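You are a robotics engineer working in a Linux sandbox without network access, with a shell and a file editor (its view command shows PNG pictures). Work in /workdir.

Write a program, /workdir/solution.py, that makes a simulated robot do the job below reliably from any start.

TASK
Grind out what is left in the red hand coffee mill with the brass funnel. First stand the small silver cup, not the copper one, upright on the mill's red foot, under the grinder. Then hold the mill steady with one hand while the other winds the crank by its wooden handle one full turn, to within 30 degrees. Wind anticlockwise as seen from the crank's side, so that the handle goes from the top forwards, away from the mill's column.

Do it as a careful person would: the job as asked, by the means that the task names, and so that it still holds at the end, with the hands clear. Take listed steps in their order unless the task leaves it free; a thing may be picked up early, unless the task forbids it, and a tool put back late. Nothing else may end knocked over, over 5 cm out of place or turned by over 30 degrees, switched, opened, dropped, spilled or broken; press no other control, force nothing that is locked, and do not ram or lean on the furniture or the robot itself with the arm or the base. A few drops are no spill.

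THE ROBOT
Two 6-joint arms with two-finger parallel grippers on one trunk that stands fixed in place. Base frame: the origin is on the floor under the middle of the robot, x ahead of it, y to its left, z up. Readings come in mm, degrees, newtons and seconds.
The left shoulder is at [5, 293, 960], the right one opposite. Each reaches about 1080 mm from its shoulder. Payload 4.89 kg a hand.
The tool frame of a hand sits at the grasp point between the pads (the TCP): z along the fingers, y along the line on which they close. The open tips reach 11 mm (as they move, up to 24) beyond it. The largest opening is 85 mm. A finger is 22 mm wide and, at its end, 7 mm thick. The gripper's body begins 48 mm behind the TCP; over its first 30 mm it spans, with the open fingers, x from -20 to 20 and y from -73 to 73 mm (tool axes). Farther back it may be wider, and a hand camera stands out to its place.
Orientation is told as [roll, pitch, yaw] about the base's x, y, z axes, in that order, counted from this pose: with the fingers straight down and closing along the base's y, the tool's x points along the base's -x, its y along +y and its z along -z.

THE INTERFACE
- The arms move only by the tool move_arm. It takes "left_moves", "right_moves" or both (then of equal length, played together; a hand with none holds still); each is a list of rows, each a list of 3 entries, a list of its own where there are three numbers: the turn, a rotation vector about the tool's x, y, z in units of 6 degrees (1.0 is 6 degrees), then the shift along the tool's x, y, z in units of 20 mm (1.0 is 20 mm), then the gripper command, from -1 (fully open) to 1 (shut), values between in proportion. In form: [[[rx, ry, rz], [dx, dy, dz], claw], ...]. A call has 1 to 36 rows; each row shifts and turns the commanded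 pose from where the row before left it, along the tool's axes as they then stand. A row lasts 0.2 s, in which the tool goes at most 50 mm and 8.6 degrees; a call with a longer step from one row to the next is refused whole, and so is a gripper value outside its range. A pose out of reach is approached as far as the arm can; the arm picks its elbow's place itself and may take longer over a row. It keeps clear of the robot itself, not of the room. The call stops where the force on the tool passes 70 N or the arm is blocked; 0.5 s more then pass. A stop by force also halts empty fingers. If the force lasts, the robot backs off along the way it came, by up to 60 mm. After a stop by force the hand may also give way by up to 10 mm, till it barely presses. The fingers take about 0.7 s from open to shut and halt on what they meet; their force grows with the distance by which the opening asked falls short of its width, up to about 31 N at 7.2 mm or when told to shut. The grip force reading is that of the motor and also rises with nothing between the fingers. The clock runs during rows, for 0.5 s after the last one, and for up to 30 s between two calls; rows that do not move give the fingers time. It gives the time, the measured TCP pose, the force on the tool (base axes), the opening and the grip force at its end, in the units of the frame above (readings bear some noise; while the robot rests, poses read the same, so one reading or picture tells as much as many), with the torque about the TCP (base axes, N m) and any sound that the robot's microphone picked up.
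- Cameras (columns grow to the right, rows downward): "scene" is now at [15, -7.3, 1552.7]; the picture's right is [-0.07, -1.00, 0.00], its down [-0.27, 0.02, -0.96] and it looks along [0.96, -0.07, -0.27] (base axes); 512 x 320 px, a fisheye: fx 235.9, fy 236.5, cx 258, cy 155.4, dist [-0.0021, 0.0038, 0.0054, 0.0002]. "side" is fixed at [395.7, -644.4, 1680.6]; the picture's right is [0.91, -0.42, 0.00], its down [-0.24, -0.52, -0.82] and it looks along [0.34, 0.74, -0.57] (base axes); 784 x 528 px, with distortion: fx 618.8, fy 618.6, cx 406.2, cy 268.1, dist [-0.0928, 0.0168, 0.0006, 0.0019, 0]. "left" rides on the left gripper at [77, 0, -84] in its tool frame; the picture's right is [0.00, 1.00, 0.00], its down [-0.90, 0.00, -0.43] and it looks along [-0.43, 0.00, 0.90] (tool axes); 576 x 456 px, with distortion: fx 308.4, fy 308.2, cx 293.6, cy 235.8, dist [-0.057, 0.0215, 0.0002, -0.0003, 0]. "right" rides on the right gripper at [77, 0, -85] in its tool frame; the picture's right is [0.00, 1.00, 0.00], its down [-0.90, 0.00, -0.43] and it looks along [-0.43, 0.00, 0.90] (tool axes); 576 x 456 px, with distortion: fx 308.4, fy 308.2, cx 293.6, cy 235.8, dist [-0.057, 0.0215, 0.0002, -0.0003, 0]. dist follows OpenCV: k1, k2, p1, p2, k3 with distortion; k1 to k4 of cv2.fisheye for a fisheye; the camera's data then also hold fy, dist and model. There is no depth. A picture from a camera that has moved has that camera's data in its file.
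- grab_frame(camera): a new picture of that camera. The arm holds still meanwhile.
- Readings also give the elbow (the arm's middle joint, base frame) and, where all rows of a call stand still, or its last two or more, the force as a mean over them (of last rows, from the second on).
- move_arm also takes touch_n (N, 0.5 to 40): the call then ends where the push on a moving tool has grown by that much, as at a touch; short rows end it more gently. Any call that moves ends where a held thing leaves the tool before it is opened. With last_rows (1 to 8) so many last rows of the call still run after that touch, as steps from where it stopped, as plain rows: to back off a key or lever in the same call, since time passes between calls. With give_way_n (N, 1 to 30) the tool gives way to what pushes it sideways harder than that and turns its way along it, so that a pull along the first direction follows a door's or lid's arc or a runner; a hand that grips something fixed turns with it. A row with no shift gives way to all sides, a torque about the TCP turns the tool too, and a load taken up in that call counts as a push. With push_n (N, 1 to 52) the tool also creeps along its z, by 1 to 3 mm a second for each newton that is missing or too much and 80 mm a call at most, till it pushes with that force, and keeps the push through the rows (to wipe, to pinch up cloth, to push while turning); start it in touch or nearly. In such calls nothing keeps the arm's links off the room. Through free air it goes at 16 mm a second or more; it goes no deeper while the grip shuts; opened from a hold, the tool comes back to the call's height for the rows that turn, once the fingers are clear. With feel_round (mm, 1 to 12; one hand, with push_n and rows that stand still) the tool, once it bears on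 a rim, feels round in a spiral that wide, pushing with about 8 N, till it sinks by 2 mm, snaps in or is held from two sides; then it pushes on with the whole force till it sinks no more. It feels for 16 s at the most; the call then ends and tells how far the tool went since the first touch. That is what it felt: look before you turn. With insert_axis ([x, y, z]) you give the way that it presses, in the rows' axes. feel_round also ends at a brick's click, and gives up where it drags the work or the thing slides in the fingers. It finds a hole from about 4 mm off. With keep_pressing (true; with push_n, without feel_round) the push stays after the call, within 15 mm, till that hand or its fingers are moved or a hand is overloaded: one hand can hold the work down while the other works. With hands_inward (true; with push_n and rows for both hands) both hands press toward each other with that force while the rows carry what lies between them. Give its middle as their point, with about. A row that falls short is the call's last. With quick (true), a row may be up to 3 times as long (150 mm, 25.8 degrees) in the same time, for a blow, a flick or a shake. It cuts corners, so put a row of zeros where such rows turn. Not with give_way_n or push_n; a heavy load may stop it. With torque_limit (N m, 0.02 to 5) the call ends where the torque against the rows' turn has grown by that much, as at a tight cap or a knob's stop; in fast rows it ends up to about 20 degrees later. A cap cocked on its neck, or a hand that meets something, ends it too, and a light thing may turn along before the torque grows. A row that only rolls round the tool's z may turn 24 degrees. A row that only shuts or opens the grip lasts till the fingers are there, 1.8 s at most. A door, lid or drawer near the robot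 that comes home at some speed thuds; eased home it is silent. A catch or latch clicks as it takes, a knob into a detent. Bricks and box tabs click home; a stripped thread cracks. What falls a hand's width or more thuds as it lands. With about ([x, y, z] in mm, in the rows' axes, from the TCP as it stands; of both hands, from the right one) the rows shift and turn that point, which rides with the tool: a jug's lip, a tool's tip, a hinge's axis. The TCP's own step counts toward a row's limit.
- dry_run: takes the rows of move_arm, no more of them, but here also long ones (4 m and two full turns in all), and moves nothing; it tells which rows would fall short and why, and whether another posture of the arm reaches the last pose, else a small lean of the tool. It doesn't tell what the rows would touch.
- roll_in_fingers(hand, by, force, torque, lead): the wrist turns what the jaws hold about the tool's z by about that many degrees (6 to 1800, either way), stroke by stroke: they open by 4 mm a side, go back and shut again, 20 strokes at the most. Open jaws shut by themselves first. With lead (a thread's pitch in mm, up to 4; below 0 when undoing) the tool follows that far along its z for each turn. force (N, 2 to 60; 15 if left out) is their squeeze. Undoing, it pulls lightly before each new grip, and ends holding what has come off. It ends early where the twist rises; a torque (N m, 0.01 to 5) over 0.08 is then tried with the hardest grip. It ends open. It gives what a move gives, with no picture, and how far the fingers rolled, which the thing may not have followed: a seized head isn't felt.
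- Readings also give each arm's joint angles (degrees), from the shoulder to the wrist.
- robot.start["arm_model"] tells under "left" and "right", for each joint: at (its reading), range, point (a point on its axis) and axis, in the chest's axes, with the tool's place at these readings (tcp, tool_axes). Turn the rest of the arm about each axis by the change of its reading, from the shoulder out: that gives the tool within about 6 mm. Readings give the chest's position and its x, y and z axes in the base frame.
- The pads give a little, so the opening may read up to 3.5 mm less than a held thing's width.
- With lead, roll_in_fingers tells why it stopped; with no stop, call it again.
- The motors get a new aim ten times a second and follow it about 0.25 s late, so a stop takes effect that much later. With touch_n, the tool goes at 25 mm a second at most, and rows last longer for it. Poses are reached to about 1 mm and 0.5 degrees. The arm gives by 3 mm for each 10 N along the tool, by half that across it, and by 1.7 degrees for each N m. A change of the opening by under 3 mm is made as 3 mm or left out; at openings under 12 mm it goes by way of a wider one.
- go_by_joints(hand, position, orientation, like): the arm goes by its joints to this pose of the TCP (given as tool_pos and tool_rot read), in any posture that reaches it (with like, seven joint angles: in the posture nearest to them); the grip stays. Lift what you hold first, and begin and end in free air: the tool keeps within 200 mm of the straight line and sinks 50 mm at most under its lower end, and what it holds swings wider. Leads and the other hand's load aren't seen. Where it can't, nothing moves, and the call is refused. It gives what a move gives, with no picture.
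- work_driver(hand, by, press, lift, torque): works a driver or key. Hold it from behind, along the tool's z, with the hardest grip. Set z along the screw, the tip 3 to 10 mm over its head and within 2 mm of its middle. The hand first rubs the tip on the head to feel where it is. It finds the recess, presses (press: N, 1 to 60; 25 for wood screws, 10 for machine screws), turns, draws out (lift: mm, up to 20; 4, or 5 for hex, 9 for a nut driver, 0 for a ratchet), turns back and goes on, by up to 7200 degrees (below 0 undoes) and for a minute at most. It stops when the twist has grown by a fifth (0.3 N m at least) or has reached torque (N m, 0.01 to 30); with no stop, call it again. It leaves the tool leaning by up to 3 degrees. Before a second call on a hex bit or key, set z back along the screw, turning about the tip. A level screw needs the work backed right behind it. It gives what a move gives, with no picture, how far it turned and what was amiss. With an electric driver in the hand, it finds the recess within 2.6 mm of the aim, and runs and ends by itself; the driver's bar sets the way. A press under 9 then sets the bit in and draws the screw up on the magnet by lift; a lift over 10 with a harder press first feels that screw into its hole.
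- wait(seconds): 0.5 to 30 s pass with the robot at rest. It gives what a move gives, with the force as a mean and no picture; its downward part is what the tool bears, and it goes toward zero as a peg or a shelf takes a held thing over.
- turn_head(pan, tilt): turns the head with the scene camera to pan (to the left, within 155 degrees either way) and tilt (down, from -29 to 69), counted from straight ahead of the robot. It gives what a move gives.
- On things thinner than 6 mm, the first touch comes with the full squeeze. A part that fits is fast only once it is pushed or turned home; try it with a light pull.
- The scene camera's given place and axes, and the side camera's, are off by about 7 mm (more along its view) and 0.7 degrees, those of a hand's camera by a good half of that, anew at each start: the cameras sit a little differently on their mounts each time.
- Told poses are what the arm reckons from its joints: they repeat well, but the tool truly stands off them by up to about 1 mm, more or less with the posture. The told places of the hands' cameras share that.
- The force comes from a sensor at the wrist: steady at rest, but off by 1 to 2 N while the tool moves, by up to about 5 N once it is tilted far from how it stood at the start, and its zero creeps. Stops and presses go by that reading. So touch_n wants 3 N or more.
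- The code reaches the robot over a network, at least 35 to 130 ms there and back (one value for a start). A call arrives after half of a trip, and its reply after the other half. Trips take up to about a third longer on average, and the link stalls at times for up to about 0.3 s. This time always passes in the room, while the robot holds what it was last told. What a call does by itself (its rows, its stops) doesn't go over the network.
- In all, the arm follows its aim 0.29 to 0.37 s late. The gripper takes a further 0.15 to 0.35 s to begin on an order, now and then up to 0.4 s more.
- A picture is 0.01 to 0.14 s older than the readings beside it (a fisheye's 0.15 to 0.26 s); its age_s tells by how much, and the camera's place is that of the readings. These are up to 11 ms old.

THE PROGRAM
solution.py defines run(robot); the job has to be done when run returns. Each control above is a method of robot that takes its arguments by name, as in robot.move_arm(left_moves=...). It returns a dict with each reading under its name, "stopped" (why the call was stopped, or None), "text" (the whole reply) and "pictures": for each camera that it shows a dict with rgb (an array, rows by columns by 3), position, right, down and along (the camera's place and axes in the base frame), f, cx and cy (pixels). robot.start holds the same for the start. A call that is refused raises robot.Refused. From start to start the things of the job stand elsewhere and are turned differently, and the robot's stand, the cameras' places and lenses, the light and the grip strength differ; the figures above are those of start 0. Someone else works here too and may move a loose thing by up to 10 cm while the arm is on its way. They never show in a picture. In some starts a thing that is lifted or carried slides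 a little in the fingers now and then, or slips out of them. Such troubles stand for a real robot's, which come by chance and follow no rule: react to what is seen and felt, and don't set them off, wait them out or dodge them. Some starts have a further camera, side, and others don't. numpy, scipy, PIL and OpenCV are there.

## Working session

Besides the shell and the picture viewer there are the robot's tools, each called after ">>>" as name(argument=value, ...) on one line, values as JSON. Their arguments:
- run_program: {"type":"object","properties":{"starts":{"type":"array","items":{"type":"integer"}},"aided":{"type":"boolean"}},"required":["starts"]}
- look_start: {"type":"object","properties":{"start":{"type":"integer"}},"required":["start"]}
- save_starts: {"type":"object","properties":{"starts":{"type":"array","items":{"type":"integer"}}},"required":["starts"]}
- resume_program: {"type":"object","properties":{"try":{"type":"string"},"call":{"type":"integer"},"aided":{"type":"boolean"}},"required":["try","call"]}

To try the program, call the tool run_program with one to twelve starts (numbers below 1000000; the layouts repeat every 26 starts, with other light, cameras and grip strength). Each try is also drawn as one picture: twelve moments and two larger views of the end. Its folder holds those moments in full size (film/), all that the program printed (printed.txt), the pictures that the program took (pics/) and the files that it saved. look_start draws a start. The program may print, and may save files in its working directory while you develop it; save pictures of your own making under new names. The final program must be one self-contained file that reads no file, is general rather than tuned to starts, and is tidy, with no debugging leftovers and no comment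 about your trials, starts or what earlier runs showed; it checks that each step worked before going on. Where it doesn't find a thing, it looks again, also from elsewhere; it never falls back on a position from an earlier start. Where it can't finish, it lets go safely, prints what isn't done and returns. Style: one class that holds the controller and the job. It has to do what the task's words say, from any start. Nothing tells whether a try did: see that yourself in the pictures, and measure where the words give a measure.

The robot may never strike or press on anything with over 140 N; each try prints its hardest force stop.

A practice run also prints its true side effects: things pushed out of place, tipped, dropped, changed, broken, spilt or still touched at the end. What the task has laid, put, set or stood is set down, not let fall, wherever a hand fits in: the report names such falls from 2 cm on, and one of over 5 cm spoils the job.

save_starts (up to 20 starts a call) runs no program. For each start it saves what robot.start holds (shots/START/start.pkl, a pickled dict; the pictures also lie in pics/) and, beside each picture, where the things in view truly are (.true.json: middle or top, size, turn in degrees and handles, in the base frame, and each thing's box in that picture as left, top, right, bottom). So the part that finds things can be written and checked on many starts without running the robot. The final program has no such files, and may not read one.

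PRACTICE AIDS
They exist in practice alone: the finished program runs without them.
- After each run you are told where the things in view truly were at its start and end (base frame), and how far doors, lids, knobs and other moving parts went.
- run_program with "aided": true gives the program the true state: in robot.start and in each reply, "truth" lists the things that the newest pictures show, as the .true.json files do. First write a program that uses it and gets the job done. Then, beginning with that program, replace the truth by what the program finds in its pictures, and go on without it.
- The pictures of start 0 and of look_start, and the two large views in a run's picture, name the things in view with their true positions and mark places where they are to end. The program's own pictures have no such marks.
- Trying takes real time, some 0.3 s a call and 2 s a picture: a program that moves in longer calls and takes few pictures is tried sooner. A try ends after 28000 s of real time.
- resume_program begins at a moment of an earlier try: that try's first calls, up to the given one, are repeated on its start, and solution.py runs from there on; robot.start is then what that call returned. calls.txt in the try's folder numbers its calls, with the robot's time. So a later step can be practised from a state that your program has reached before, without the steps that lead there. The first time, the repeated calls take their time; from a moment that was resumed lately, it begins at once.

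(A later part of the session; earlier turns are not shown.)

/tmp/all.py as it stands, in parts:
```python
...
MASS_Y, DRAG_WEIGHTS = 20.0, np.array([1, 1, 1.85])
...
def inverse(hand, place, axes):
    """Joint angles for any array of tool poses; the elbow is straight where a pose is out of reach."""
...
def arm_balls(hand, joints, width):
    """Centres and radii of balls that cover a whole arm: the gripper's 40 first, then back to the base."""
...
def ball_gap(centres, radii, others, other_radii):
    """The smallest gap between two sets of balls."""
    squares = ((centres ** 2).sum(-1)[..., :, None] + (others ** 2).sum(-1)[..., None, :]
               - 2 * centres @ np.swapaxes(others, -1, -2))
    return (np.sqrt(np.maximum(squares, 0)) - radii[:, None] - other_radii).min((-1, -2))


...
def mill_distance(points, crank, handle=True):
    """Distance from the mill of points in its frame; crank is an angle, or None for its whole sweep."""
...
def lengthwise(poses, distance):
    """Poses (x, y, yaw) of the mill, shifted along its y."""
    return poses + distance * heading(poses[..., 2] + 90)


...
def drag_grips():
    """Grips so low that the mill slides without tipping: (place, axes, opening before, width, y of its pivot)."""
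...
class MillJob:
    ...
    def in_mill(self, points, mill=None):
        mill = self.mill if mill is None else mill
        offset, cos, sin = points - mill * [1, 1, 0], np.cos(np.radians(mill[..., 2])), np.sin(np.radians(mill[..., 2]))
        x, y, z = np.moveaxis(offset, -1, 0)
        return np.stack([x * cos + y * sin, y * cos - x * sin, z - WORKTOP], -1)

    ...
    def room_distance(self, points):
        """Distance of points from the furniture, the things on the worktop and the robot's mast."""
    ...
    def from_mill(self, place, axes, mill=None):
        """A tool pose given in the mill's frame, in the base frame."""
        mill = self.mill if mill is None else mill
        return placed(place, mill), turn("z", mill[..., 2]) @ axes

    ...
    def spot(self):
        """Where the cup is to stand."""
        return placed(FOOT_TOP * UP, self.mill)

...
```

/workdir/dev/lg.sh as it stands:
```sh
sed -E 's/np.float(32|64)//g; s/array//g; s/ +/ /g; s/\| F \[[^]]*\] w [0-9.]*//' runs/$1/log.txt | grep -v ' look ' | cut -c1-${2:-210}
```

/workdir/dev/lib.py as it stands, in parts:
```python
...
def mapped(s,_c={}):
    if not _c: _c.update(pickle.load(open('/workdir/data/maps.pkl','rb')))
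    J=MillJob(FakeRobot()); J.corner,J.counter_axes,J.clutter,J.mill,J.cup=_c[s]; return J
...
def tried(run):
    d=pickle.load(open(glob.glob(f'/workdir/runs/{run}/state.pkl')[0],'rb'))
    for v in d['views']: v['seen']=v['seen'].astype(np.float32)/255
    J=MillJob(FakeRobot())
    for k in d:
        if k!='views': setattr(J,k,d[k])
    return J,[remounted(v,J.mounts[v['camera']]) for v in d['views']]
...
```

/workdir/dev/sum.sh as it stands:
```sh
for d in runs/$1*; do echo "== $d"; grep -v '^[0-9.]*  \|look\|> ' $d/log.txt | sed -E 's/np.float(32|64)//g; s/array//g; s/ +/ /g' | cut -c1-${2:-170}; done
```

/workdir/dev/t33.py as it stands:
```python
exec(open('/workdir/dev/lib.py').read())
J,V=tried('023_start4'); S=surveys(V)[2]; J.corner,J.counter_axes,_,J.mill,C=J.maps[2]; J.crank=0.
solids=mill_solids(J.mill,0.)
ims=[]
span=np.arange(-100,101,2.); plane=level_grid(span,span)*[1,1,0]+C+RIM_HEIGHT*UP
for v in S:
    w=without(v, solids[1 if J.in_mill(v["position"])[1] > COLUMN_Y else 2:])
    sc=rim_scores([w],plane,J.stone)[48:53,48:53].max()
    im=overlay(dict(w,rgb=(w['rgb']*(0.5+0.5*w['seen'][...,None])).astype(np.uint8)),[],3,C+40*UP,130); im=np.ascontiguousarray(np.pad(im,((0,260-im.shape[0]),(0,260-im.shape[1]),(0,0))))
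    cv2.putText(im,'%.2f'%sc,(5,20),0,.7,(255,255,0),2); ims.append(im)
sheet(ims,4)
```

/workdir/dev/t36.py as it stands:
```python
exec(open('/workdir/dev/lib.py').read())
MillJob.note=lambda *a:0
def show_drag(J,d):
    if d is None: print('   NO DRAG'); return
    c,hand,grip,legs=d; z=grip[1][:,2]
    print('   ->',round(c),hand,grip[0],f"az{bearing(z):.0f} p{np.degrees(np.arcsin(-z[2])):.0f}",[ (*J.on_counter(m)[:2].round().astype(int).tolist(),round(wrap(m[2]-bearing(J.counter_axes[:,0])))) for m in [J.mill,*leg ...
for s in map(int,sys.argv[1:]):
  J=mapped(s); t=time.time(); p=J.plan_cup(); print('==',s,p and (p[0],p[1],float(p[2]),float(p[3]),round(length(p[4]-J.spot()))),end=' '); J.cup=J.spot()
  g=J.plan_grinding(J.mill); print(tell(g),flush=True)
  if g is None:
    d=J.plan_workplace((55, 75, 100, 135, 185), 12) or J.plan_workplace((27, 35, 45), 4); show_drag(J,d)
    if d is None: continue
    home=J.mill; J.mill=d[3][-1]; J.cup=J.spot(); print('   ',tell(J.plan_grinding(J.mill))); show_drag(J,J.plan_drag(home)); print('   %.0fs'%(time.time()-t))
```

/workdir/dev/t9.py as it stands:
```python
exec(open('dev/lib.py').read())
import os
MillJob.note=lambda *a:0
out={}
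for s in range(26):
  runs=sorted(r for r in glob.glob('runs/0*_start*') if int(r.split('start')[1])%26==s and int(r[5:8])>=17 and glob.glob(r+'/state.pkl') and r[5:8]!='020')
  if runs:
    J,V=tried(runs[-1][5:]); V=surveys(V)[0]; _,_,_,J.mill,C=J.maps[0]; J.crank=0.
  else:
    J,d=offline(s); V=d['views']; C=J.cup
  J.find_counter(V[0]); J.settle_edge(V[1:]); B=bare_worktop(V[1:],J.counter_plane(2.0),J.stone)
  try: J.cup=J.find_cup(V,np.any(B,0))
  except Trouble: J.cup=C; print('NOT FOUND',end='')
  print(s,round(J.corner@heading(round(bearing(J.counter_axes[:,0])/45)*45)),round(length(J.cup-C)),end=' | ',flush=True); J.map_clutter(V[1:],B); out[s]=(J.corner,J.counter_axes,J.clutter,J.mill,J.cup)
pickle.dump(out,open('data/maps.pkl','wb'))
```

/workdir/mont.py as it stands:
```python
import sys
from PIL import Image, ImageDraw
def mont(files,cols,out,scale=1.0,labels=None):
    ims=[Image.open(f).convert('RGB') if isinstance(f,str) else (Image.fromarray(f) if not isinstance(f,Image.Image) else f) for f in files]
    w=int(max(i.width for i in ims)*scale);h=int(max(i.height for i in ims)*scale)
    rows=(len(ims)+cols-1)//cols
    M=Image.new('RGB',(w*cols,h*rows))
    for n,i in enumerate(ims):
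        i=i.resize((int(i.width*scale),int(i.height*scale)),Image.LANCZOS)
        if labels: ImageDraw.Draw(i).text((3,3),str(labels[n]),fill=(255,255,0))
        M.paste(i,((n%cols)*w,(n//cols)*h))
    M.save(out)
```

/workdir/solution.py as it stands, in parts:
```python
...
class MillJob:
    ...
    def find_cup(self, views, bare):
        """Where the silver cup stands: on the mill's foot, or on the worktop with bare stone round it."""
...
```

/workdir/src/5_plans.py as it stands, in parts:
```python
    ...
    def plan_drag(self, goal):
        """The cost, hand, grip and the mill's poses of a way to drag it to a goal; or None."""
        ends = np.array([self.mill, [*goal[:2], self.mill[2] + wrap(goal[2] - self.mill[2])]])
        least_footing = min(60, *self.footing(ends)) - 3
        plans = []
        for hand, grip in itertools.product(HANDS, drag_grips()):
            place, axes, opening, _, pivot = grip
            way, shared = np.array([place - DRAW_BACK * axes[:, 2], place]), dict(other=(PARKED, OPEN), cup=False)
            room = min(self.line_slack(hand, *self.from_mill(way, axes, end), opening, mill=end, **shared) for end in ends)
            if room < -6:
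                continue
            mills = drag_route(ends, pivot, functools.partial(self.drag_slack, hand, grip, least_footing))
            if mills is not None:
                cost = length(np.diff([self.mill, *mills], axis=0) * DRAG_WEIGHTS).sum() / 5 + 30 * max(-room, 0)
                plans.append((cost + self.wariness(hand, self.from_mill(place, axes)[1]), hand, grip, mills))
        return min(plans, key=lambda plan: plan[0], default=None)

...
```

View /workdir/v/a.png

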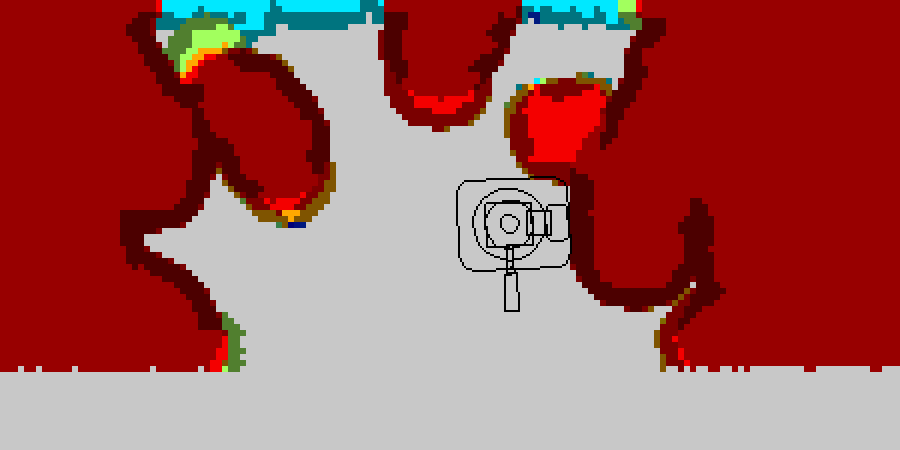

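```bash
cd /workdir && cat > dev/t22.py <<'E'
exec(open('/workdir/dev/lib.py').read())
def parts(J,hand,q,w,mill):
    c,r=arm_balls(hand,q,w); room=J.room_distance(c[:-4])-r[:-4]; md=mill_distance(J.in_mill(c[:-4],mill),0.)-r[:-4]
    return f"room {room.min():.0f}@{room.argmin()} mill {md.min():.0f}@{md.argmin()} self {ball_gap(c[:34],r[:34],c[44:],r[44:]):.0f} q {np.degrees(q).round()}"
J=mapped(9); J.cup=J.spot()
K,V=tried('023_start9')
maps=[(J.corner,J.counter_axes,J.clutter)]+[m[:3] for m in K.maps[:4]]
p=J.corner+J.counter_axes@[30,320,0]; goal=lengthwise(np.array([p[0],p[1],J.mill[2]-4]),-MASS_Y); ends=np.array([J.mill,goal])
g=drag_grips()[9]; place,axes,opening,_,pivot=g
for m in maps:
  J.corner,J.counter_axes,J.clutter=m; J.clutter=J.clutter.astype(np.float32); print()
  for e in ends:
    for back in (0,65):
      print(parts(J,'right',inverse('right',*J.from_mill(place-back*axes[:,2],axes,e)),opening,e))
E
python dev/t22.py
```

```text
room -15@23 mill 6@14 self 106 q [-48.  40.  94. 202.  85.  -2.]
room -15@13 mill 25@14 self 106 q [-49.  32. 105. 204.  85.  -2.]
room 131@14 mill 6@14 self 68 q [ -6.  36. 100. 198. 128.  18.]
room 133@62 mill 25@14 self 63 q [ -1.  30. 106. 196. 132.  21.]

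room 3@25 mill 6@14 self 106 q [-48.  40.  94. 202.  85.  -2.]
room 11@23 mill 25@14 self 106 q [-49.  32. 105. 204.  85.  -2.]
room 141@62 mill 6@14 self 68 q [ -6.  36. 100. 198. 128.  18.]
room 133@62 mill 25@14 self 63 q [ -1.  30. 106. 196. 132.  21.]

room 3@25 mill 6@14 self 106 q [-48.  40.  94. 202.  85.  -2.]
room 13@23 mill 25@14 self 106 q [-49.  32. 105. 204.  85.  -2.]
room 141@62 mill 6@14 self 68 q [ -6.  36. 100. 198. 128.  18.]
room 133@62 mill 25@14 self 63 q [ -1.  30. 106. 196. 132.  21.]

room -3@25 mill 6@14 self 106 q [-48.  40.  94. 202.  85.  -2.]
room 11@23 mill 25@14 self 106 q [-49.  32. 105. 204.  85.  -2.]
room 141@62 mill 6@14 self 68 q [ -6.  36. 100. 198. 128.  18.]
room 133@62 mill 25@14 self 63 q [ -1.  30. 106. 196. 132.  21.]

room 3@25 mill 6@14 self 106 q [-48.  40.  94. 202.  85.  -2.]
room 13@23 mill 25@14 self 106 q [-49.  32. 105. 204.  85.  -2.]
room 141@62 mill 6@14 self 68 q [ -6.  36. 100. 198. 128.  18.]
room 133@62 mill 25@14 self 63 q [ -1.  30. 106. 196. 132.  21.]
```

```bash
cd /workdir && sed -i 's/if room < -6:/if room < -10:/' src/5_plans.py && python - <<'E'
s=open('/workdir/dev/t9.py').read()
s=s.replace("""  try: J.cup=J.find_cup(V,np.any(B,0))
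  except Trouble: J.cup=C; print('NOT FOUND',end='')
""","""  J.cup=J.find_cup(V,np.any(B,0))
  if J.cup is None: J.cup=C; print('NOT FOUND',end='')
""")
open('/workdir/dev/t9.py','w').write(s)
E
python dev/t9.py; echo; python dev/t36.py 9; cat src/*.py dev/d2.py > solution.py
```

```text
0 601 0 | 1 594 0 | 2 696 0 | 3 745 0 | 4 799 0 | 5 800 0 | 6 599 0 | 7 597 1 | 8 646 0 | 9 901 0 | 10 594 1 | 11 650 0 | 12 652 0 | 13 699 0 | 14 746 0 | 15 602 0 | 16 746 0 | 17 697 0 | 18 746 0 | 19 646 0 | 20 648 1 | 21 695 1 | 22 602 1 | 23 652 0 | 24 702 2 | 25 599 0 | 
== 9 ('right', 45.0, -80.0, -80.0, 46) NONE
   -> 186 right [ 17.  80. 100.] az180 p22 [(276, 9, -179), (258, 167, -149), (85, 389, -149), (35, 395, -179)]
    88 right hold [  0.  83. 168.] az-90 p25 w60 | * 0-60(ψ-135 β0) 60-120(ψ-135 β15) 120-195(ψ-165 β30) 195-270(ψ135 β30) 270-360(ψ60 β15) *
   -> 186 right [ 17.  80. 100.] az180 p22 [(35, 395, -179), (85, 389, -149), (258, 167, -149), (276, 9, -179)]
   15s
```

>>> run_program(starts=[9,35,4,5], aided=true)

```text
start 9: the program ran to its end; ended at 616 s after 230 calls; force stops 0; side effects: none; picture: runs/026_start9/film.png
truly, at the start (base frame, mm): grounds cup middle [772.0, -608.0, 945.0], turned 1.0 degrees; coffee mill foot top [786.0, -877.0, 929.0], turned 137.0 degrees; coffee mill middle [781.0, -882.0, 1053.0], turned 137.0 degrees; coffee mill crank middle [714.0, -809.0, 1129.0], turned to -0.0 degrees (shut 0.0, open 360.0)
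truly, at the end (base frame, mm): grounds cup middle [789.0, -868.0, 959.0], turned 7.0 degrees; coffee mill foot top [779.0, -868.0, 929.0], turned 138.0 degrees; coffee mill middle [774.0, -874.0, 1053.0], turned 138.0 degrees; coffee mill crank middle [706.0, -801.0, 1129.0], turned to 360.8 degrees (shut 0.0, open 360.0)
truly, parts that move: coffee mill crank turns from 0 (shut) to 360 (open) degrees: -0 at the start, -3 to 360.8 on the way, 360.8 at the end; fizz button slides from 0 (shut) to 2 (open) mm: -0 at the start, -0 to -0 on the way, -0 at the end; soda maker head slides from 0 (shut) to 41 (open) mm: 0.7 at the start, 0.7 to 0.7 on the way, 0.7 at the end; ice maker lid turns from 0 (shut) to 92 (open) degrees: -0 at the start, -0 to -0 on the way, -0 at the end; ice maker power button slides from 0 (shut) to 2 (open) mm: -0 at the start, -0 to -0 on the way, -0 at the end; frother button slides from 0 (shut) to 2 (open) mm: -0 at the start, -0 to -0 on the way, -0 at the end; tea cabinet top drawer slides from 0 (shut) to 420 (open) mm: 0 at the start, 0 to 0 on the way, 0 at the end; pod cabinet drawer slides from 0 (shut) to 420 (open) mm: 0 at the start, 0 to 0 on the way, 0 at the end

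start 35: the program ran to its end; ended at 911 s after 351 calls; force stops 0; side effects: none; picture: runs/026_start35/film.png
truly, at the start (base frame, mm): grounds cup middle [772.0, -608.0, 945.0], turned 1.0 degrees; coffee mill foot top [786.0, -877.0, 929.0], turned 137.0 degrees; coffee mill middle [781.0, -882.0, 1053.0], turned 137.0 degrees; coffee mill crank middle [714.0, -809.0, 1129.0], turned to -0.0 degrees (shut 0.0, open 360.0)
truly, at the end (base frame, mm): grounds cup middle [796.0, -875.0, 959.0], turned 6.0 degrees; coffee mill foot top [786.0, -873.0, 929.0], turned 137.0 degrees; coffee mill middle [781.0, -879.0, 1053.0], turned 137.0 degrees; coffee mill crank middle [713.0, -806.0, 1129.0], turned to 359.2 degrees (shut 0.0, open 360.0)
truly, parts that move: coffee mill crank turns from 0 (shut) to 360 (open) degrees: -0 at the start, -0.9 to 359.2 on the way, 359.2 at the end; fizz button slides from 0 (shut) to 2 (open) mm: -0 at the start, -0 to -0 on the way, -0 at the end; soda maker head slides from 0 (shut) to 41 (open) mm: 0.7 at the start, 0.7 to 0.7 on the way, 0.7 at the end; ice maker lid turns from 0 (shut) to 92 (open) degrees: -0 at the start, -0 to -0 on the way, -0 at the end; ice maker power button slides from 0 (shut) to 2 (open) mm: -0 at the start, -0 to -0 on the way, -0 at the end; frother button slides from 0 (shut) to 2 (open) mm: -0 at the start, -0 to -0 on the way, -0 at the end; tea cabinet top drawer slides from 0 (shut) to 420 (open) mm: 0 at the start, 0 to 0 on the way, 0 at the end; pod cabinet drawer slides from 0 (shut) to 420 (open) mm: 0 at the start, 0 to 0 on the way, 0 at the end
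Trouble: no hand can bring the cup under the grinder
Trouble: no hand can bring the cup under the grinder
Trouble: no hand can bring the cup under the grinder
Trouble: no hand can bring the cup under the grinder
Trouble: no hand can bring the cup under the grinder
Trouble: no hand can bring the cup under the grinder

start 4: the program ran to its end; ended at 745 s after 273 calls; force stops 0; side effects: none; picture: runs/026_start4/film.png
truly, at the start (base frame, mm): grounds cup middle [717.0, -540.0, 945.0], turned -28.0 degrees; coffee mill foot top [768.0, -762.0, 929.0], turned 126.0 degrees; coffee mill middle [762.0, -767.0, 1053.0], turned 126.0 degrees; coffee mill crank middle [710.0, -682.0, 1129.0], turned to -0.0 degrees (shut 0.0, open 360.0)
truly, at the end (base frame, mm): grounds cup middle [786.0, -769.0, 959.0], turned -26.0 degrees; coffee mill foot top [768.0, -753.0, 929.0], turned 126.0 degrees; coffee mill middle [762.0, -757.0, 1053.0], turned 126.0 degrees; coffee mill crank middle [709.0, -673.0, 1129.0], turned to 359.3 degrees (shut 0.0, open 360.0)
truly, parts that move: coffee mill crank turns from 0 (shut) to 360 (open) degrees: -0 at the start, -1.7 to 359.3 on the way, 359.3 at the end; brewer lid turns from 0 (shut) to 95 (open) degrees: -0 at the start, -0 to -0 on the way, -0 at the end; fizz button slides from 0 (shut) to 2 (open) mm: -0 at the start, -0 to -0 on the way, -0 at the end; soda maker head slides from 0 (shut) to 41 (open) mm: 0.7 at the start, 0.7 to 0.7 on the way, 0.7 at the end; ice maker lid turns from 0 (shut) to 92 (open) degrees: -0 at the start, -0 to -0 on the way, -0 at the end; ice maker power button slides from 0 (shut) to 2 (open) mm: -0 at the start, -0 to -0 on the way, -0 at the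 end; frother button slides from 0 (shut) to 2 (open) mm: -0 at the start, -0 to -0 on the way, -0 at the end; tea cabinet top drawer slides from 0 (shut) to 420 (open) mm: 0 at the start, 0 to 0 on the way, 0 at the end

start 5: the program ran to its end; ended at 1230 s after 425 calls; force stops 0; side effects: none; picture: runs/026_start5/film.png
truly, at the start (base frame, mm): grounds cup middle [779.0, -612.0, 945.0], turned 77.0 degrees; coffee mill foot top [532.0, -893.0, 929.0], turned 71.0 degrees; coffee mill middle [525.0, -891.0, 1053.0], turned 71.0 degrees; coffee mill crank middle [564.0, -799.0, 1129.0], turned to -0.0 degrees (shut 0.0, open 360.0)
truly, at the end (base frame, mm): grounds cup middle [557.0, -906.0, 959.0], turned 11.0 degrees; coffee mill foot top [534.0, -893.0, 929.0], turned 73.0 degrees; coffee mill middle [527.0, -891.0, 1053.0], turned 73.0 degrees; coffee mill crank middle [564.0, -798.0, 1129.0], turned to 359.6 degrees (shut 0.0, open 360.0)
truly, parts that move: coffee mill crank turns from 0 (shut) to 360 (open) degrees: -0 at the start, -0.1 to 359.7 on the way, 359.6 at the end; waffle iron dial turns from 0 (shut) to 90 (open) degrees: 0 at the start, 0 to 0 on the way, 0 at the end; brewer lid turns from 0 (shut) to 95 (open) degrees: -0 at the start, -0 to -0 on the way, -0 at the end; fizz button slides from 0 (shut) to 2 (open) mm: -0 at the start, -0 to -0 on the way, -0 at the end; soda maker head slides from 0 (shut) to 41 (open) mm: 0.7 at the start, 0.7 to 0.7 on the way, 0.7 at the end; ice maker lid turns from 0 (shut) to 92 (open) degrees: -0 at the start, -0 to -0 on the way, -0 at the end; ice maker power button slides from 0 (shut) to 2 (open) mm: -0 at the start, -0 to -0 on the way, -0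 at the end; frother button slides from 0 (shut) to 2 (open) mm: -0 at the start, -0 to -0 on the way, -0 at the end
Trouble: the cup is not where it should be
Trouble: the right hand has no hold on the mill
Trouble: the right hand has no hold on the mill
Trouble: no hand can bring the cup under the grinder
Trouble: no hand can bring the cup under the grinder
Not done: the silver cup does not stand under the grinder
```

```bash
cd /workdir && for s in 9 35 5; do sh dev/sum.sh 026_start$s\$ 170 2>/dev/null >/dev/null; echo "=== $s"; grep -v '^[0-9.]*  \|look\|> ' runs/026_start$s/log.txt | sed -E 's/np.float(32|64)//g; s/array//g; s/ +/ /g' | grep -v "stock\|on foot" | cut -c1-170; done
```

```text
=== 9
48.7 seen [ 785.9 -878.1 136.3] 0.835005574136009 -2.0
48.7 ('right', 45.0, (-80.0), (-80.0), ([ 777.9, -832.8, 929. ]))
63.0 cup 0.43588817 0.43588817 [ 1.9 -0.4 61. ]
89.0 cup 0.3693596 0.3693596 [ 0.6 3.1 61. ]
103.0 cup 0.29347196 0.29347196 [-2. 3.4 61. ]
103.0 [ 35. 370.] 0.0 88 156 166
124.8 mill [-0.1 2. 1.1] 0.68
288.0 seen [ 884.4 -447. 133.6] 0.7437395659432388 None
288.0 101 right hold [ 0. 83. 168.] az-90 p25 w60 | * 0-45(psi-15 b15) 45-105(psi-75 b15) 105-165(psi-135 b30) 165-240(psi165 b30) 240-300(psi120 b15) 300-360(psi30 b15) 
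298.8 mill [-0.6 0.1 0.1] 0.63
313.6 mill [ 6. 0.6 -1.7] 0.61
439.3 seen [ 884.8 -447. 133.3] 0.7473853580048271 None
453.7 mill [-1.1 1.5 0.7] 0.79
615.7 seen [ 779.1 -869.6 137.1] 0.8227300802964793 359.6387849543739
615.7 end
=== 35
46.0 seen [ 787.1 -876.4 136.6] 0.8508132361189007 -2.0
46.0 ('right', 45.0, (-80.0), (-80.0), ([ 779.1, -831.1, 929. ]))
60.4 cup 0.44900355 0.44900355 [ 1.5 2.6 61. ]
86.8 cup 0.4210008 0.4210008 [ 0.5 4. 61. ]
100.4 cup 0.36506787 0.36506787 [-2. 4.9 61. ]
100.4 [ 35. 370.] 0.0 88 154 288
122.1 mill [-1.1 2.2 1.3] 0.79
292.3 seen [ 875.8 -456.2 134.5] 0.7639802631578947 -4.0
292.3 105 right hold [ 0. 83. 168.] az-90 p25 w60 | * 0-60(psi-15 b15) 60-120(psi-105 b15) 120-180(psi-150 b30) 180-255(psi150 b30) 255-330(psi75 b15) 330-360(psi30 b15) 
303.2 mill [-2.3 -0.5 0.2] 0.69
317.2 mill [-2.2 2.5 -3.1] 0.59
445.4 seen [ 877. -456.2 134.2] 0.7642276422764228 357.50241095382154
445.4 None
445.4 None
445.4 None
445.4 None
445.4 None
445.4 None
445.4 TROUBLE no hand can bring the cup under the grinder
490.8 seen [ 877. -456.2 134.2] 0.7684210526315789 355.50241095382154
490.8 None
490.8 None
490.8 None
490.8 None
490.8 None
490.8 None
490.8 TROUBLE no hand can bring the cup under the grinder
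535.8 seen [ 876.8 -456.3 134.2] 0.7638888888888888 357.50241095382154
535.8 None
535.8 None
535.8 None
535.8 None
535.8 None
535.8 None
535.8 TROUBLE no hand can bring the cup under the grinder
583.4 seen [ 877. -456.1 134.3] 0.7711726384364821 355.50241095382154
583.4 None
583.4 None
583.4 None
583.4 None
583.4 None
583.4 None
583.4 TROUBLE no hand can bring the cup under the grinder
629.5 seen [ 877.1 -456.2 134.3] 0.7752442996742671 357.50241095382154
629.5 None
629.5 None
629.5 None
629.5 None
629.5 None
629.5 None
629.5 TROUBLE no hand can bring the cup under the grinder
676.6 seen [ 877. -456.2 134.3] 0.7770545158665582 357.50241095382154
676.6 None
676.6 None
676.6 None
676.6 None
676.6 None
676.6 None
676.6 TROUBLE no hand can bring the cup under the grinder
720.4 seen [ 876.9 -456.1 134.2] 0.773061224489796 357.50241095382154
736.5 mill [ 0.2 0.2 -0.2] 0.68
911.0 seen [ 786.7 -872.7 136.3] 0.8192019950124688 357.50241095382154
911.0 end
=== 5
62.0 seen [ 533. -892.2 71.4] 0.8321013727560718 -2.0
62.0 ('right', 36.0, (-70.0), (-120.0), ([ 561. , -843.7, 929. ]))
77.8 cup 0.030043699 0.40376616 [ 3.2 11.3 61. ]
77.8 TROUBLE the cup is not where it should be
119.0 seen [ 533.1 -892.2 71.4] 0.838125665601704 -2.0
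119.0 ('right', 36.0, (-60.0), (-120.0), ([ 561.1, -843.7, 929. ]))
129.7 cup 0.44243613 0.44243613 [ 1.2 4.5 61. ]
162.4 cup 0.34734163 0.34734163 [-1.8 1.7 61. ]
178.4 cup 0.29442355 0.29442355 [ 4.2 6.9 61. ]
178.4 [ 84. 318.] 36.0 83 119 149
209.7 mill [ 5.8 -4.9 -2.2] 0.67
347.8 TROUBLE the right hand has no hold on the mill
396.2 seen [ 587.6 -761.8 87.6] 0.804442036836403 -2.0
396.2 [ 83. 343.] 24.0 84 88 90
427.1 mill [-0. -0. 0.1] 0.89
591.8 seen [ 678.3 -569.2 109.4] 0.7795765877957659 0.0
591.8 83 right hold [ 0. 83. 168.] az-90 p55 w60 | * 0-120(psi-135 b15) 120-240(psi-180 b30) 240-315(psi135 b15) 315-360(psi135 b0) *
601.8 mill [ 3. 1.8 -0. ] 0.84
620.4 mill [-0.3 1.9 -0.8] 0.79
735.9 seen [ 678.9 -570.3 109. ] 0.7866500311915159 359.7135212753537
753.2 mill [6.4 4.1 0.9] 0.66
883.7 TROUBLE the right hand has no hold on the mill
929.6 seen [ 611.7 -714.7 66.3] 0.7867271695972774 355.7135212753537
949.6 mill [ 0.9 -0.3 0.2] 0.96
1128.1 seen [ 534.9 -892.4 72.6] 0.8111405835543767 355.7135212753537
1128.1 None
1128.1 None
1128.1 None
1128.1 None
1128.1 None
1128.1 None
1128.1 TROUBLE no hand can bring the cup under the grinder
1178.6 seen [ 534.8 -892.4 72.6] 0.8141263940520446 357.7135212753537
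1178.6 None
1178.6 None
1178.6 None
1178.6 None
1178.6 None
1178.6 None
1178.6 TROUBLE no hand can bring the cup under the grinder
1229.6 seen [ 534.9 -892.6 72.6] 0.81293057763646 357.7135212753537
1229.6 end
```

View /workdir/runs/026_start9/film.png

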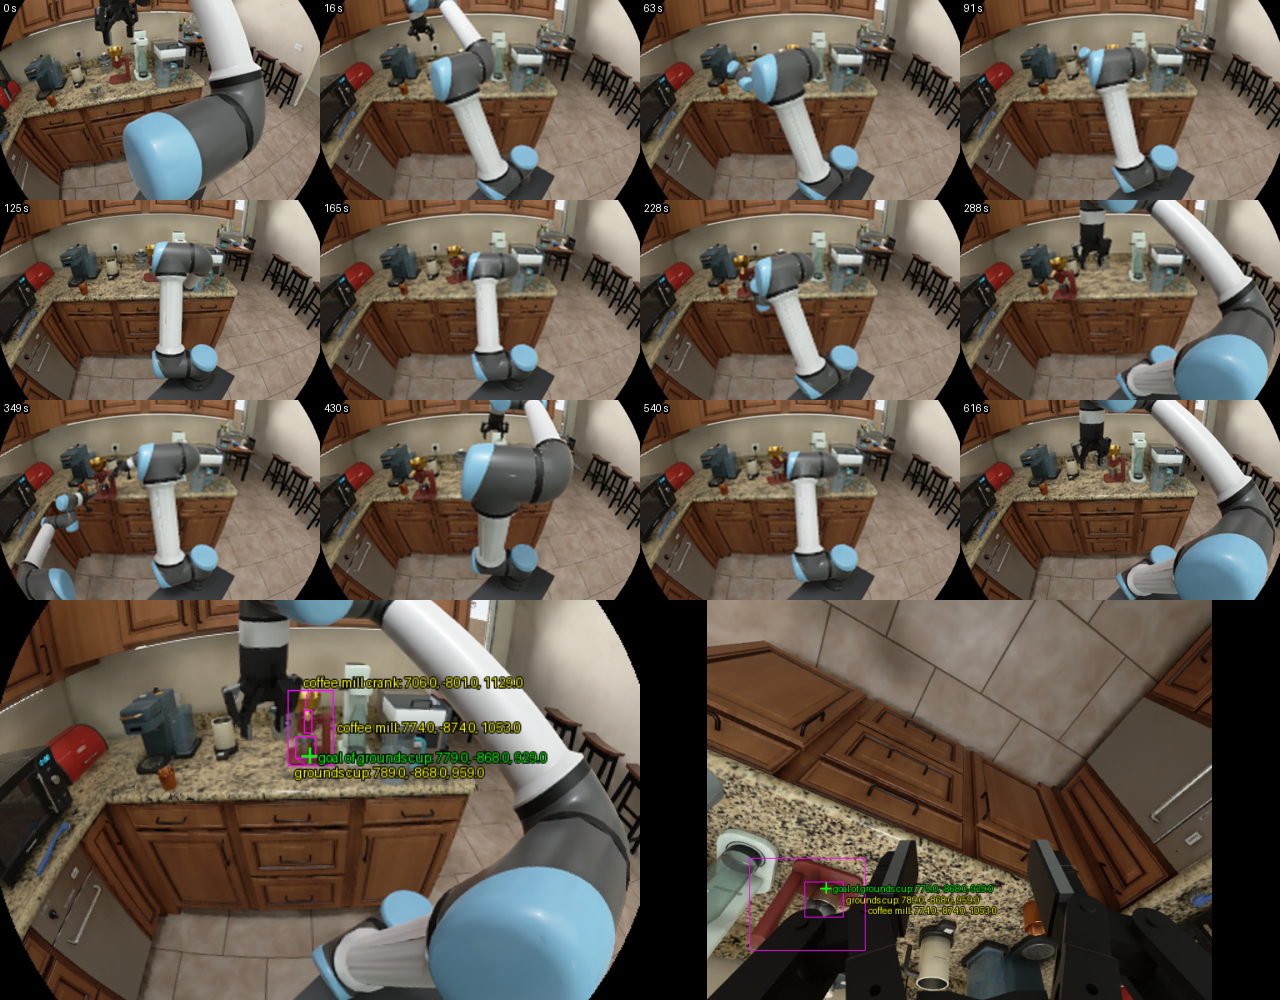

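```bash
cd /workdir && cat > dev/drift.py <<'E'
import sys,re,numpy as np
for run in sys.argv[1:]:
    print('==',run); last=None
    L=open(f'/workdir/runs/{run}/log.txt').read().split('\n')
    for i,l in enumerate(L):
        m=re.search(r'CUP \[([^\]]*)\] (\S+) (\S+) MILL \[([^\]]*)\] (\S+) (\S+) CR (\S+)',l)
        if 'stock [' in l and 'take' not in l: print(re.sub(' +',' ',l)[:70])
        if m and i+1<len(L) and 'want' in L[i+1]:
            c=np.array(eval(m.group(1))); M=np.array(eval(m.group(4))); y=np.radians(float(m.group(5)))
            R=np.array([[np.cos(y),-np.sin(y)],[np.sin(y),np.cos(y)]]); o=M[:2]-R@[0,7.5]
            f=re.search(r'F \[([^\]]*)\] T \[([^\]]*)\] w (\S+)',l)
            d=(o-last[0])@R if last else [0,0]
            print(l.split()[0],'cup',((c[:2]-o)@R).round(),'yaw',m.group(5),'step',np.round(d),'F',(np.array(f.group(1).split(),float)[:2]@R).round(),f.group(1).split()[2],'Tz',f.group(2).split()[-1],'w',f.group(3),'CR',m.group(7)); last=(o,)
E
python dev/drift.py 026_start4 026_start35
```

```text
== 026_start4
49.7 stock [ 768.8 -763.7 125.8] [ 716.4 -539.2 915. ] 0.0 [ 572.4 -55
140.0 cup [-17.   4.] yaw 129.0 step [0 0] F [8. 3.] -0.5 Tz -0.72 w 32.8 CR 0.0
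143.2 cup [-17.   4.] yaw 133.0 step [-7. -0.] F [9. 4.] -0.3 Tz 0.01 w 32.8 CR 0.0
146.4 cup [-18.   3.] yaw 137.0 step [-4.  1.] F [9. 2.] -1.2 Tz -0.48 w 32.8 CR 0.0
149.6 cup [-18.   4.] yaw 142.0 step [-5. -1.] F [10.  2.] -0.6 Tz -0.43 w 32.8 CR 0.0
154.4 cup [-17.   4.] yaw 146.0 step [ -4. -14.] F [ 2. 16.] -0.2 Tz 0.13 w 32.8 CR -0.1
159.2 cup [-18.   4.] yaw 150.0 step [ -4. -20.] F [ 3. 16.] -2.5 Tz -0.42 w 32.8 CR -0.4
164.0 cup [-18.   3.] yaw 154.0 step [ -4. -20.] F [ 4. 15.] -1.9 Tz -0.17 w 32.8 CR -0.6
169.2 cup [-18.   4.] yaw 158.0 step [ -6. -20.] F [ 6. 16.] -1.9 Tz -0.1 w 32.8 CR -0.8
179.2 cup [-18.   4.] yaw 158.0 step [  6. -41.] F [-5. 18.] 1. Tz 0.13 w 32.8 CR -0.8
189.2 cup [-19.   4.] yaw 158.0 step [ 10. -42.] F [-4. 17.] 2.2 Tz -0.05 w 32.8 CR -0.8
199.2 cup [-19.   4.] yaw 158.0 step [  9. -41.] F [-4. 19.] 2.2 Tz 0.11 w 32.8 CR -1.1
209.2 cup [-20.   5.] yaw 158.0 step [  9. -42.] F [-4. 20.] 3.8 Tz -0.57 w 32.8 CR -1.4
215.6 cup [-20.   5.] yaw 149.0 step [13. -7.] F [-13.   5.] 3.8 Tz 0.75 w 32.8 CR -1.4
222.0 cup [-20.   4.] yaw 138.0 step [11. -0.] F [-13.   3.] 3.5 Tz 0.78 w 33.2 CR -1.4
228.4 cup [-20.   4.] yaw 127.0 step [11.  1.] F [-14.   0.] 6. Tz 0.92 w 33.2 CR -1.4
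234.8 cup [-20.   4.] yaw 115.0 step [10.  1.] F [-14.  -0.] 7.3 Tz 0.25 w 33.2 CR -1.4
240.8 cup [-20.   3.] yaw 114.0 step [ 4. 22.] F [ -2. -20.] 5.3 Tz 0.0 w 32.8 CR -1.4
246.8 cup [-21.   3.] yaw 114.0 step [ 0. 30.] F [ -2. -19.] 5.7 Tz 0.09 w 32.8 CR -1.4
252.8 cup [-21.   3.] yaw 114.0 step [ 0. 27.] F [ -0. -19.] 4.3 Tz 0.18 w 32.8 CR -1.4
258.8 cup [-21.   2.] yaw 114.0 step [ 1. 28.] F [ -0. -20.] 4.2 Tz 0.12 w 32.8 CR -1.4
306.6 stock [ 734. -556.5 113.1] [ 739.9 -571.5 929. ] 0.0 [ 572.4 -55
346.8 cup [-22.   1.] yaw 119.0 step [-4. -3.] F [5. 7.] 0.4 Tz -0.52 w 33.2 CR -1.4
351.2 cup [-21.   2.] yaw 125.0 step [-6. -6.] F [8. 9.] -0.5 Tz -0.84 w 33.2 CR -1.5
355.6 cup [-21.   1.] yaw 133.0 step [-6. -8.] F [7. 7.] -0.2 Tz -0.74 w 33.2 CR -1.6
360.0 cup [-21.   2.] yaw 141.0 step [-6. -7.] F [ 7. 10.] -0.1 Tz -0.64 w 33.2 CR -1.7
364.4 cup [-22.   2.] yaw 137.0 step [ 6. -2.] F [-14.   5.] 1.1 Tz 0.43 w 32.8 CR -1.7
368.8 cup [-21.   1.] yaw 130.0 step [8. 0.] F [-14.   1.] -0.1 Tz 0.38 w 32.8 CR -1.7
373.2 cup [-22.   1.] yaw 122.0 step [9. 1.] F [-12.   1.] 0.7 Tz 0.68 w 32.8 CR -1.7
377.6 cup [-22.   1.] yaw 114.0 step [7. 1.] F [-15.  -1.] 1.1 Tz 0.4 w 32.8 CR -1.7
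424.5 stock [ 751.5 -531.1 113.7] [ 758.8 -545.7 929. ] 0.0 [ 572.4 -5
568.2 stock [ 751.7 -531.2 113.4] [ 759.1 -546.9 929. ] 359.1275543662
593.7 cup [-22.   1.] yaw 116.0 step [ -4. -17.] F [ 5. 14.] 0.3 Tz -0.39 w 32.8 CR 359.1
598.5 cup [-22.   0.] yaw 119.0 step [ -6. -18.] F [ 4. 14.] 0.1 Tz -0.63 w 32.8 CR 359.0
603.2 cup [-23.   2.] yaw 123.0 step [ -7. -19.] F [ 5. 15.] -0.8 Tz 0.11 w 32.8 CR 358.9
608.0 cup [-22.   1.] yaw 126.0 step [ -9. -18.] F [ 5. 13.] 0.7 Tz -0.51 w 32.8 CR 358.9
612.8 cup [-23.   1.] yaw 132.0 step [-9. -3.] F [10.  3.] 0.1 Tz -0.48 w 32.8 CR 358.9
617.6 cup [-23.   2.] yaw 140.0 step [-10.   0.] F [10.  2.] -0.6 Tz -0.52 w 32.8 CR 358.9
622.5 cup [-23.   1.] yaw 148.0 step [-8.  1.] F [11. -0.] 3.3 Tz -0.42 w 33.2 CR 358.9
627.3 cup [-22.   1.] yaw 157.0 step [-9.  1.] F [12.  0.] 1.3 Tz -0.79 w 32.8 CR 358.9
638.9 cup [-23.  -0.] yaw 159.0 step [-9. 43.] F [  4. -17.] -0.1 Tz 0.19 w 32.8 CR 358.9
650.5 cup [-23.  -1.] yaw 159.0 step [-10.  50.] F [  3. -16.] -0.8 Tz 0.58 w 32.8 CR 358.9
662.1 cup [-23.  -3.] yaw 159.0 step [-10.  50.] F [  4. -16.] -0.9 Tz 0.64 w 32.8 CR 359.0
673.7 cup [-23.  -5.] yaw 159.0 step [-10.  51.] F [  3. -17.] -1. Tz 0.31 w 32.8 CR 359.2
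679.1 cup [-23.  -5.] yaw 151.0 step [ 5. 14.] F [-10.  -7.] -0.6 Tz 0.37 w 32.8 CR 359.3
684.3 cup [-23.  -5.] yaw 143.0 step [ 8. 11.] F [-13.  -7.] 2.5 Tz 0.05 w 32.8 CR 359.3
689.1 cup [-23.  -5.] yaw 136.0 step [ 6. 10.] F [-15.  -7.] 3.4 Tz 0.17 w 32.8 CR 359.3
693.9 cup [-23.  -5.] yaw 128.0 step [ 6. 10.] F [-14.  -9.] 3.3 Tz 0.52 w 33.2 CR 359.3
744.6 stock [ 768.5 -754.3 126.4] [ 783.1 -764.4 929. ] 359.1275543662
== 026_start35
46.0 stock [ 787.1 -876.4 136.6] [ 770.9 -606.4 915. ] 0.0 [ 581.1 -69
133.6 cup [-2.  2.] yaw 136.0 step [0 0] F [-4. 16.] 0.1 Tz -0.3 w 32.6 CR -0.0
137.9 cup [-1.  2.] yaw 135.0 step [  5. -18.] F [-5. 15.] 2. Tz -0.58 w 32.6 CR -0.0
142.3 cup [-1.  2.] yaw 135.0 step [  5. -18.] F [-5. 16.] 0.9 Tz -0.2 w 32.6 CR -0.1
146.6 cup [-1.  2.] yaw 135.0 step [  6. -18.] F [-4. 16.] -0.3 Tz -0.66 w 32.6 CR -0.1
151.6 cup [-2.  2.] yaw 141.0 step [ -3. -21.] F [ 5. 12.] -1.4 Tz -0.76 w 32.6 CR -0.2
156.9 cup [-3.  2.] yaw 149.0 step [ -7. -20.] F [ 6. 14.] -2.9 Tz -0.34 w 32.6 CR -0.2
162.7 cup [-3.  2.] yaw 157.0 step [ -8. -19.] F [ 6. 11.] -3. Tz -0.35 w 32.6 CR -0.3
168.6 cup [-4.  1.] yaw 165.0 step [-11. -19.] F [ 9. 11.] -1.9 Tz -0.81 w 32.6 CR -0.4
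181.3 cup [-3.  2.] yaw 166.0 step [ 10. -59.] F [-3. 17.] 2.4 Tz -0.78 w 32.6 CR -0.5
194.0 cup [-4.  3.] yaw 166.0 step [ 12. -62.] F [-3. 18.] 3.7 Tz 0.14 w 32.6 CR -0.6
206.7 cup [-5.  3.] yaw 166.0 step [ 13. -60.] F [-2. 18.] 4.4 Tz -0.79 w 32.6 CR -0.7
219.4 cup [-6.  4.] yaw 166.0 step [ 13. -63.] F [-1. 17.] 3.9 Tz -0.99 w 32.6 CR -0.9
224.6 cup [-6.  4.] yaw 160.0 step [  9. -11.] F [-8. 10.] 2.7 Tz -0.46 w 32.6 CR -0.9
229.7 cup [-6.  4.] yaw 152.0 step [10. -8.] F [-11.  10.] 3.1 Tz -0.41 w 32.6 CR -0.9
235.3 cup [-6.  4.] yaw 144.0 step [11. -8.] F [-9. 10.] 1.6 Tz -0.03 w 32.6 CR -0.9
240.8 cup [-6.  3.] yaw 136.0 step [12. -6.] F [-11.   8.] 3.1 Tz -0.11 w 32.6 CR -0.9
292.3 stock [ 875.8 -456.2 134.5] [ 872.8 -464.9 929. ] 0.0 [ 581.1 -6
445.4 stock [ 877. -456.2 134.2] [ 878.6 -478.2 929. ] 359.50241095382
490.8 stock [ 877. -456.2 134.2] [ 878.3 -479.5 929. ] 359.50241095382
535.8 stock [ 876.8 -456.3 134.2] [ 877.6 -480.6 929. ] 359.5024109538
583.4 stock [ 877. -456.1 134.3] [ 877.4 -480.7 929. ] 359.50241095382
629.5 stock [ 877.1 -456.2 134.3] [ 876.4 -481.3 929. ] 359.5024109538
676.6 stock [ 877. -456.2 134.3] [ 877.7 -481.2 929. ] 359.50241095382
720.4 stock [ 876.9 -456.1 134.2] [ 878.3 -479.7 929. ] 359.5024109538
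748.4 cup [-7.  4.] yaw 138.0 step [ 2. 11.] F [  6. -20.] -0.4 Tz -0.28 w 32.6 CR 359.1
754.0 cup [-7.  3.] yaw 142.0 step [-3. 24.] F [  5. -18.] 0.2 Tz -0.45 w 32.6 CR 359.1
759.5 cup [-6.  2.] yaw 146.0 step [-2. 24.] F [  5. -18.] 1.7 Tz 0.42 w 32.6 CR 359.1
764.9 cup [-7.  1.] yaw 149.0 step [-0. 23.] F [  4. -18.] 0.8 Tz -0.3 w 32.6 CR 359.1
770.4 cup [-6.  2.] yaw 157.0 step [-9. 13.] F [14. -7.] 0. Tz -0.04 w 32.6 CR 359.0
775.8 cup [-7.  1.] yaw 164.0 step [-10.   9.] F [12. -8.] 0. Tz -0.02 w 32.6 CR 359.0
780.9 cup [-6.  1.] yaw 171.0 step [-10.  10.] F [11. -9.] 1.6 Tz -0.03 w 32.6 CR 359.0
786.1 cup [-7.  1.] yaw 178.0 step [-7. 10.] F [11. -7.] 0.7 Tz -0.22 w 32.6 CR 359.0
793.6 cup [-6.  1.] yaw -179.0 step [-9. 30.] F [  6. -18.] 2.3 Tz 0.12 w 32.6 CR 359.0
801.1 cup [-7. -0.] yaw -179.0 step [-8. 34.] F [  5. -18.] 1.6 Tz 0.42 w 32.6 CR 359.0
808.7 cup [-7. -1.] yaw -179.0 step [-9. 33.] F [  6. -20.] 3.6 Tz -0.09 w 32.6 CR 359.0
816.3 cup [-7. -2.] yaw -180.0 step [-10.  35.] F [  6. -18.] 3. Tz 0.04 w 32.6 CR 359.0
823.6 cup [-7. -3.] yaw 172.0 step [ 5. 26.] F [-11. -15.] 5.1 Tz -0.24 w 32.6 CR 359.1
830.8 cup [-8. -3.] yaw 165.0 step [10. 29.] F [ -6. -17.] 4.8 Tz 0.22 w 32.6 CR 359.1
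837.5 cup [-7. -4.] yaw 157.0 step [ 6. 28.] F [ -6. -15.] 1.8 Tz -0.02 w 32.6 CR 359.0
843.9 cup [-7. -4.] yaw 150.0 step [ 2. 27.] F [ -4. -17.] 2.4 Tz -0.44 w 32.6 CR 359.1
848.2 cup [-8. -4.] yaw 147.0 step [ 1. 18.] F [ -3. -18.] 1.6 Tz 0.25 w 32.6 CR 359.1
852.5 cup [-7. -4.] yaw 143.0 step [-1. 20.] F [ -2. -17.] 0.8 Tz 0.02 w 32.6 CR 359.1
856.9 cup [-8. -5.] yaw 140.0 step [-1. 18.] F [  0. -17.] 0.8 Tz 0.03 w 32.6 CR 359.2
861.3 cup [-8. -6.] yaw 137.0 step [-1. 18.] F [  2. -18.] 0.9 Tz 0.01 w 32.6 CR 359.2
911.0 stock [ 786.7 -872.7 136.3] [ 794.2 -871.3 929. ] 359.5024109538
```

```bash
cd /workdir && sh dev/lg.sh 026_start4 200 | awk '$1>=60 && $1<=137' | sed 's/MILL.*//' ; sed -i "s/tried('023_start4')/tried('026_start35')/; s/surveys(V)\[2\]/surveys(V)[3]/; s/J.maps\[2\]/J.maps[3]/; s/\[\],3,C/[upright([(ring(40,32),61),(ring(40,32),60)])+C],3,C/" dev/t33.py && python dev/t33.py
```

```text
63.8 grip 85 right [ 704.9 -471. 1021.4] F [ 0.8 -1.7 0.9] T [0.28, 0.09, -0.06] w 85.2 0.0  CUP [717.0, -540.0, 945.0] -28.0 0 
63.8 cup 0.4835774 0.4835774 [ 0.8 -1. 61. ]
67.8 move err [-0.3 -0.3 -0.1] right [ 708.4 -492.1 950.9] F [ 0.6 -1.4 0.5] T [0.18, 0.09, -0.04] w 85.2 0.1  CUP [717.0, -540.0, 945.0] -28.0 0 
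70.3 move err [ 0.6 -0.8 -0.1] right [ 717.1 -536.9 950.9] F [ 0.5 -1.4 0.7] T [0.2, 0.06, -0.04] w 85.2 0.1  CUP [717.0, -540.0, 945.0] -28.0 0 
71.8 grip 66 right [ 717. -536.4 951. ] F [ 0.8 -0.9 1.5] T [0.21, 0.1, -0.05] w 76.8 32.2  CUP [718.0, -540.0, 945.0] -27.0 0 
80.1 move err [-1.7 1.4 -1.2] right [ 756.8 -704.2 974.8] F [ 0.3 -1.1 -0.2] T [0.16, 0.04, -0.01] w 76.8 32.1  CUP [758.0, -708.0, 969.0] -27.0 1 
82.4 move err [ 0.3 0.1 20.2] right [ 757.1 -704.1 965.2] F [ 0.8 -1.1 1.1] T [0.07, 0.08, 0.0] w 76.8 32.3  stopped in row 8 (right hand): the force on the tool changed by as much as was asked; the C
83.8 grip 85 right [ 757.1 -704.1 965.2] F [ 0.4 -0.8 0.1] T [0.09, 0.06, -0.03] w 85.2 0.1  CUP [758.0, -708.0, 959.0] -27.0 0 
87.2 move err [ 0.1 -0.4 0.1] right [ 745.8 -640.5 1035.3] F [-0.3 -1.5 -0.2] T [0.11, -0.05, 0.06] w 85.2 0.0  CUP [758.0, -708.0, 959.0] -27.0 0 
87.2 grip 85 right [ 745.8 -640.5 1035.3] F [-0.3 -1.5 -0.2] T [0.11, -0.05, 0.06] w 85.2 0.0  CUP [758.0, -708.0, 959.0] -27.0 0 
87.2 cup 0.3850449 0.3850449 [-0.9 0.7 61. ]
87.2 > push_cup right
89.0 grip 34 right [ 745.8 -640.6 1035.3] F [ 0.2 -1.3 -0.2] T [0.1, 0.01, 0.0] w 33.6 0.0  CUP [758.0, -708.0, 959.0] -27.0 0 
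96.7 move err [-0.3 0.5 0.3] right [ 758.2 -709.6 967.2] F [ 0.3 -0.6 0.3] T [0.07, 0.04, -0.01] w 33.6 0.0  CUP [775.0, -779.0, 959.0] -27.0 0 
96.7 grip 34 right [ 758.2 -709.6 967.2] F [ 0.3 -0.6 0.3] T [0.07, 0.04, -0.01] w 33.6 0.0  CUP [775.0, -779.0, 959.0] -27.0 0 
99.1 move err [ 0.8 -1.4 0.1] right [ 745.3 -635.6 967. ] F [ 0.3 -1.2 0.4] T [0.14, 0.04, -0.04] w 33.6 0.0  CUP [775.0, -779.0, 959.0] -27.0 0 
101.3 grip 85 right [ 744.6 -634.9 967.4] F [ 0.6 -1.4 0.4] T [0.13, 0.07, -0.06] w 85.2 0.2  CUP [775.0, -779.0, 959.0] -27.0 0 
103.0 grip 85 right [ 746.9 -650.8 1034.5] F [ 0.9 -1.2 0. ] T [0.12, 0.08, -0.07] w 85.2 0.1  CUP [775.0, -779.0, 959.0] -27.0 0 
103.0 cup 0.25961706 0.25961706 [ 5.1 -13.2 61. ]
103.0 [107. 119.] -12.0 83 77 103
103.0 > drag_mill
103.0 > approach right
123.9 grip 54 right [ 747. -650.8 1034.5] F [ 1.1 -1. 0. ] T [0.1, 0.1, -0.1] w 54.4 0.1  CUP [775.0, -779.0, 959.0] -27.0 0 
130.5 mill [-2.6 3.4 0.3] 0.66
134.2 move err [ 0.1 -0.1 0.1] right [ 694. -796.9 1015.1] F [ 0.4 -0.8 0.8] T [0.1, 0.11, 0.01] w 54.4 0.1  CUP [775.0, -779.0, 959.0] -27.0 0 
135.8 grip 0 right [ 692.3 -797.8 1014.1] F [-3.9 -2.7 0. ] T [-0.06, -0.02, 0.4] w 32.8 33.7  CUP [775.0, -779.0, 959.0] -27.0 0 
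136.8 move err [0. 0. 0.] right [ 692.3 -797.8 1014.1] F [ 0. -0.7 0.2] T [-0.02, 0.09, -0.3] w 32.8 33.9  CUP [775.0, -779.0, 959.0] -27.0 0 
```

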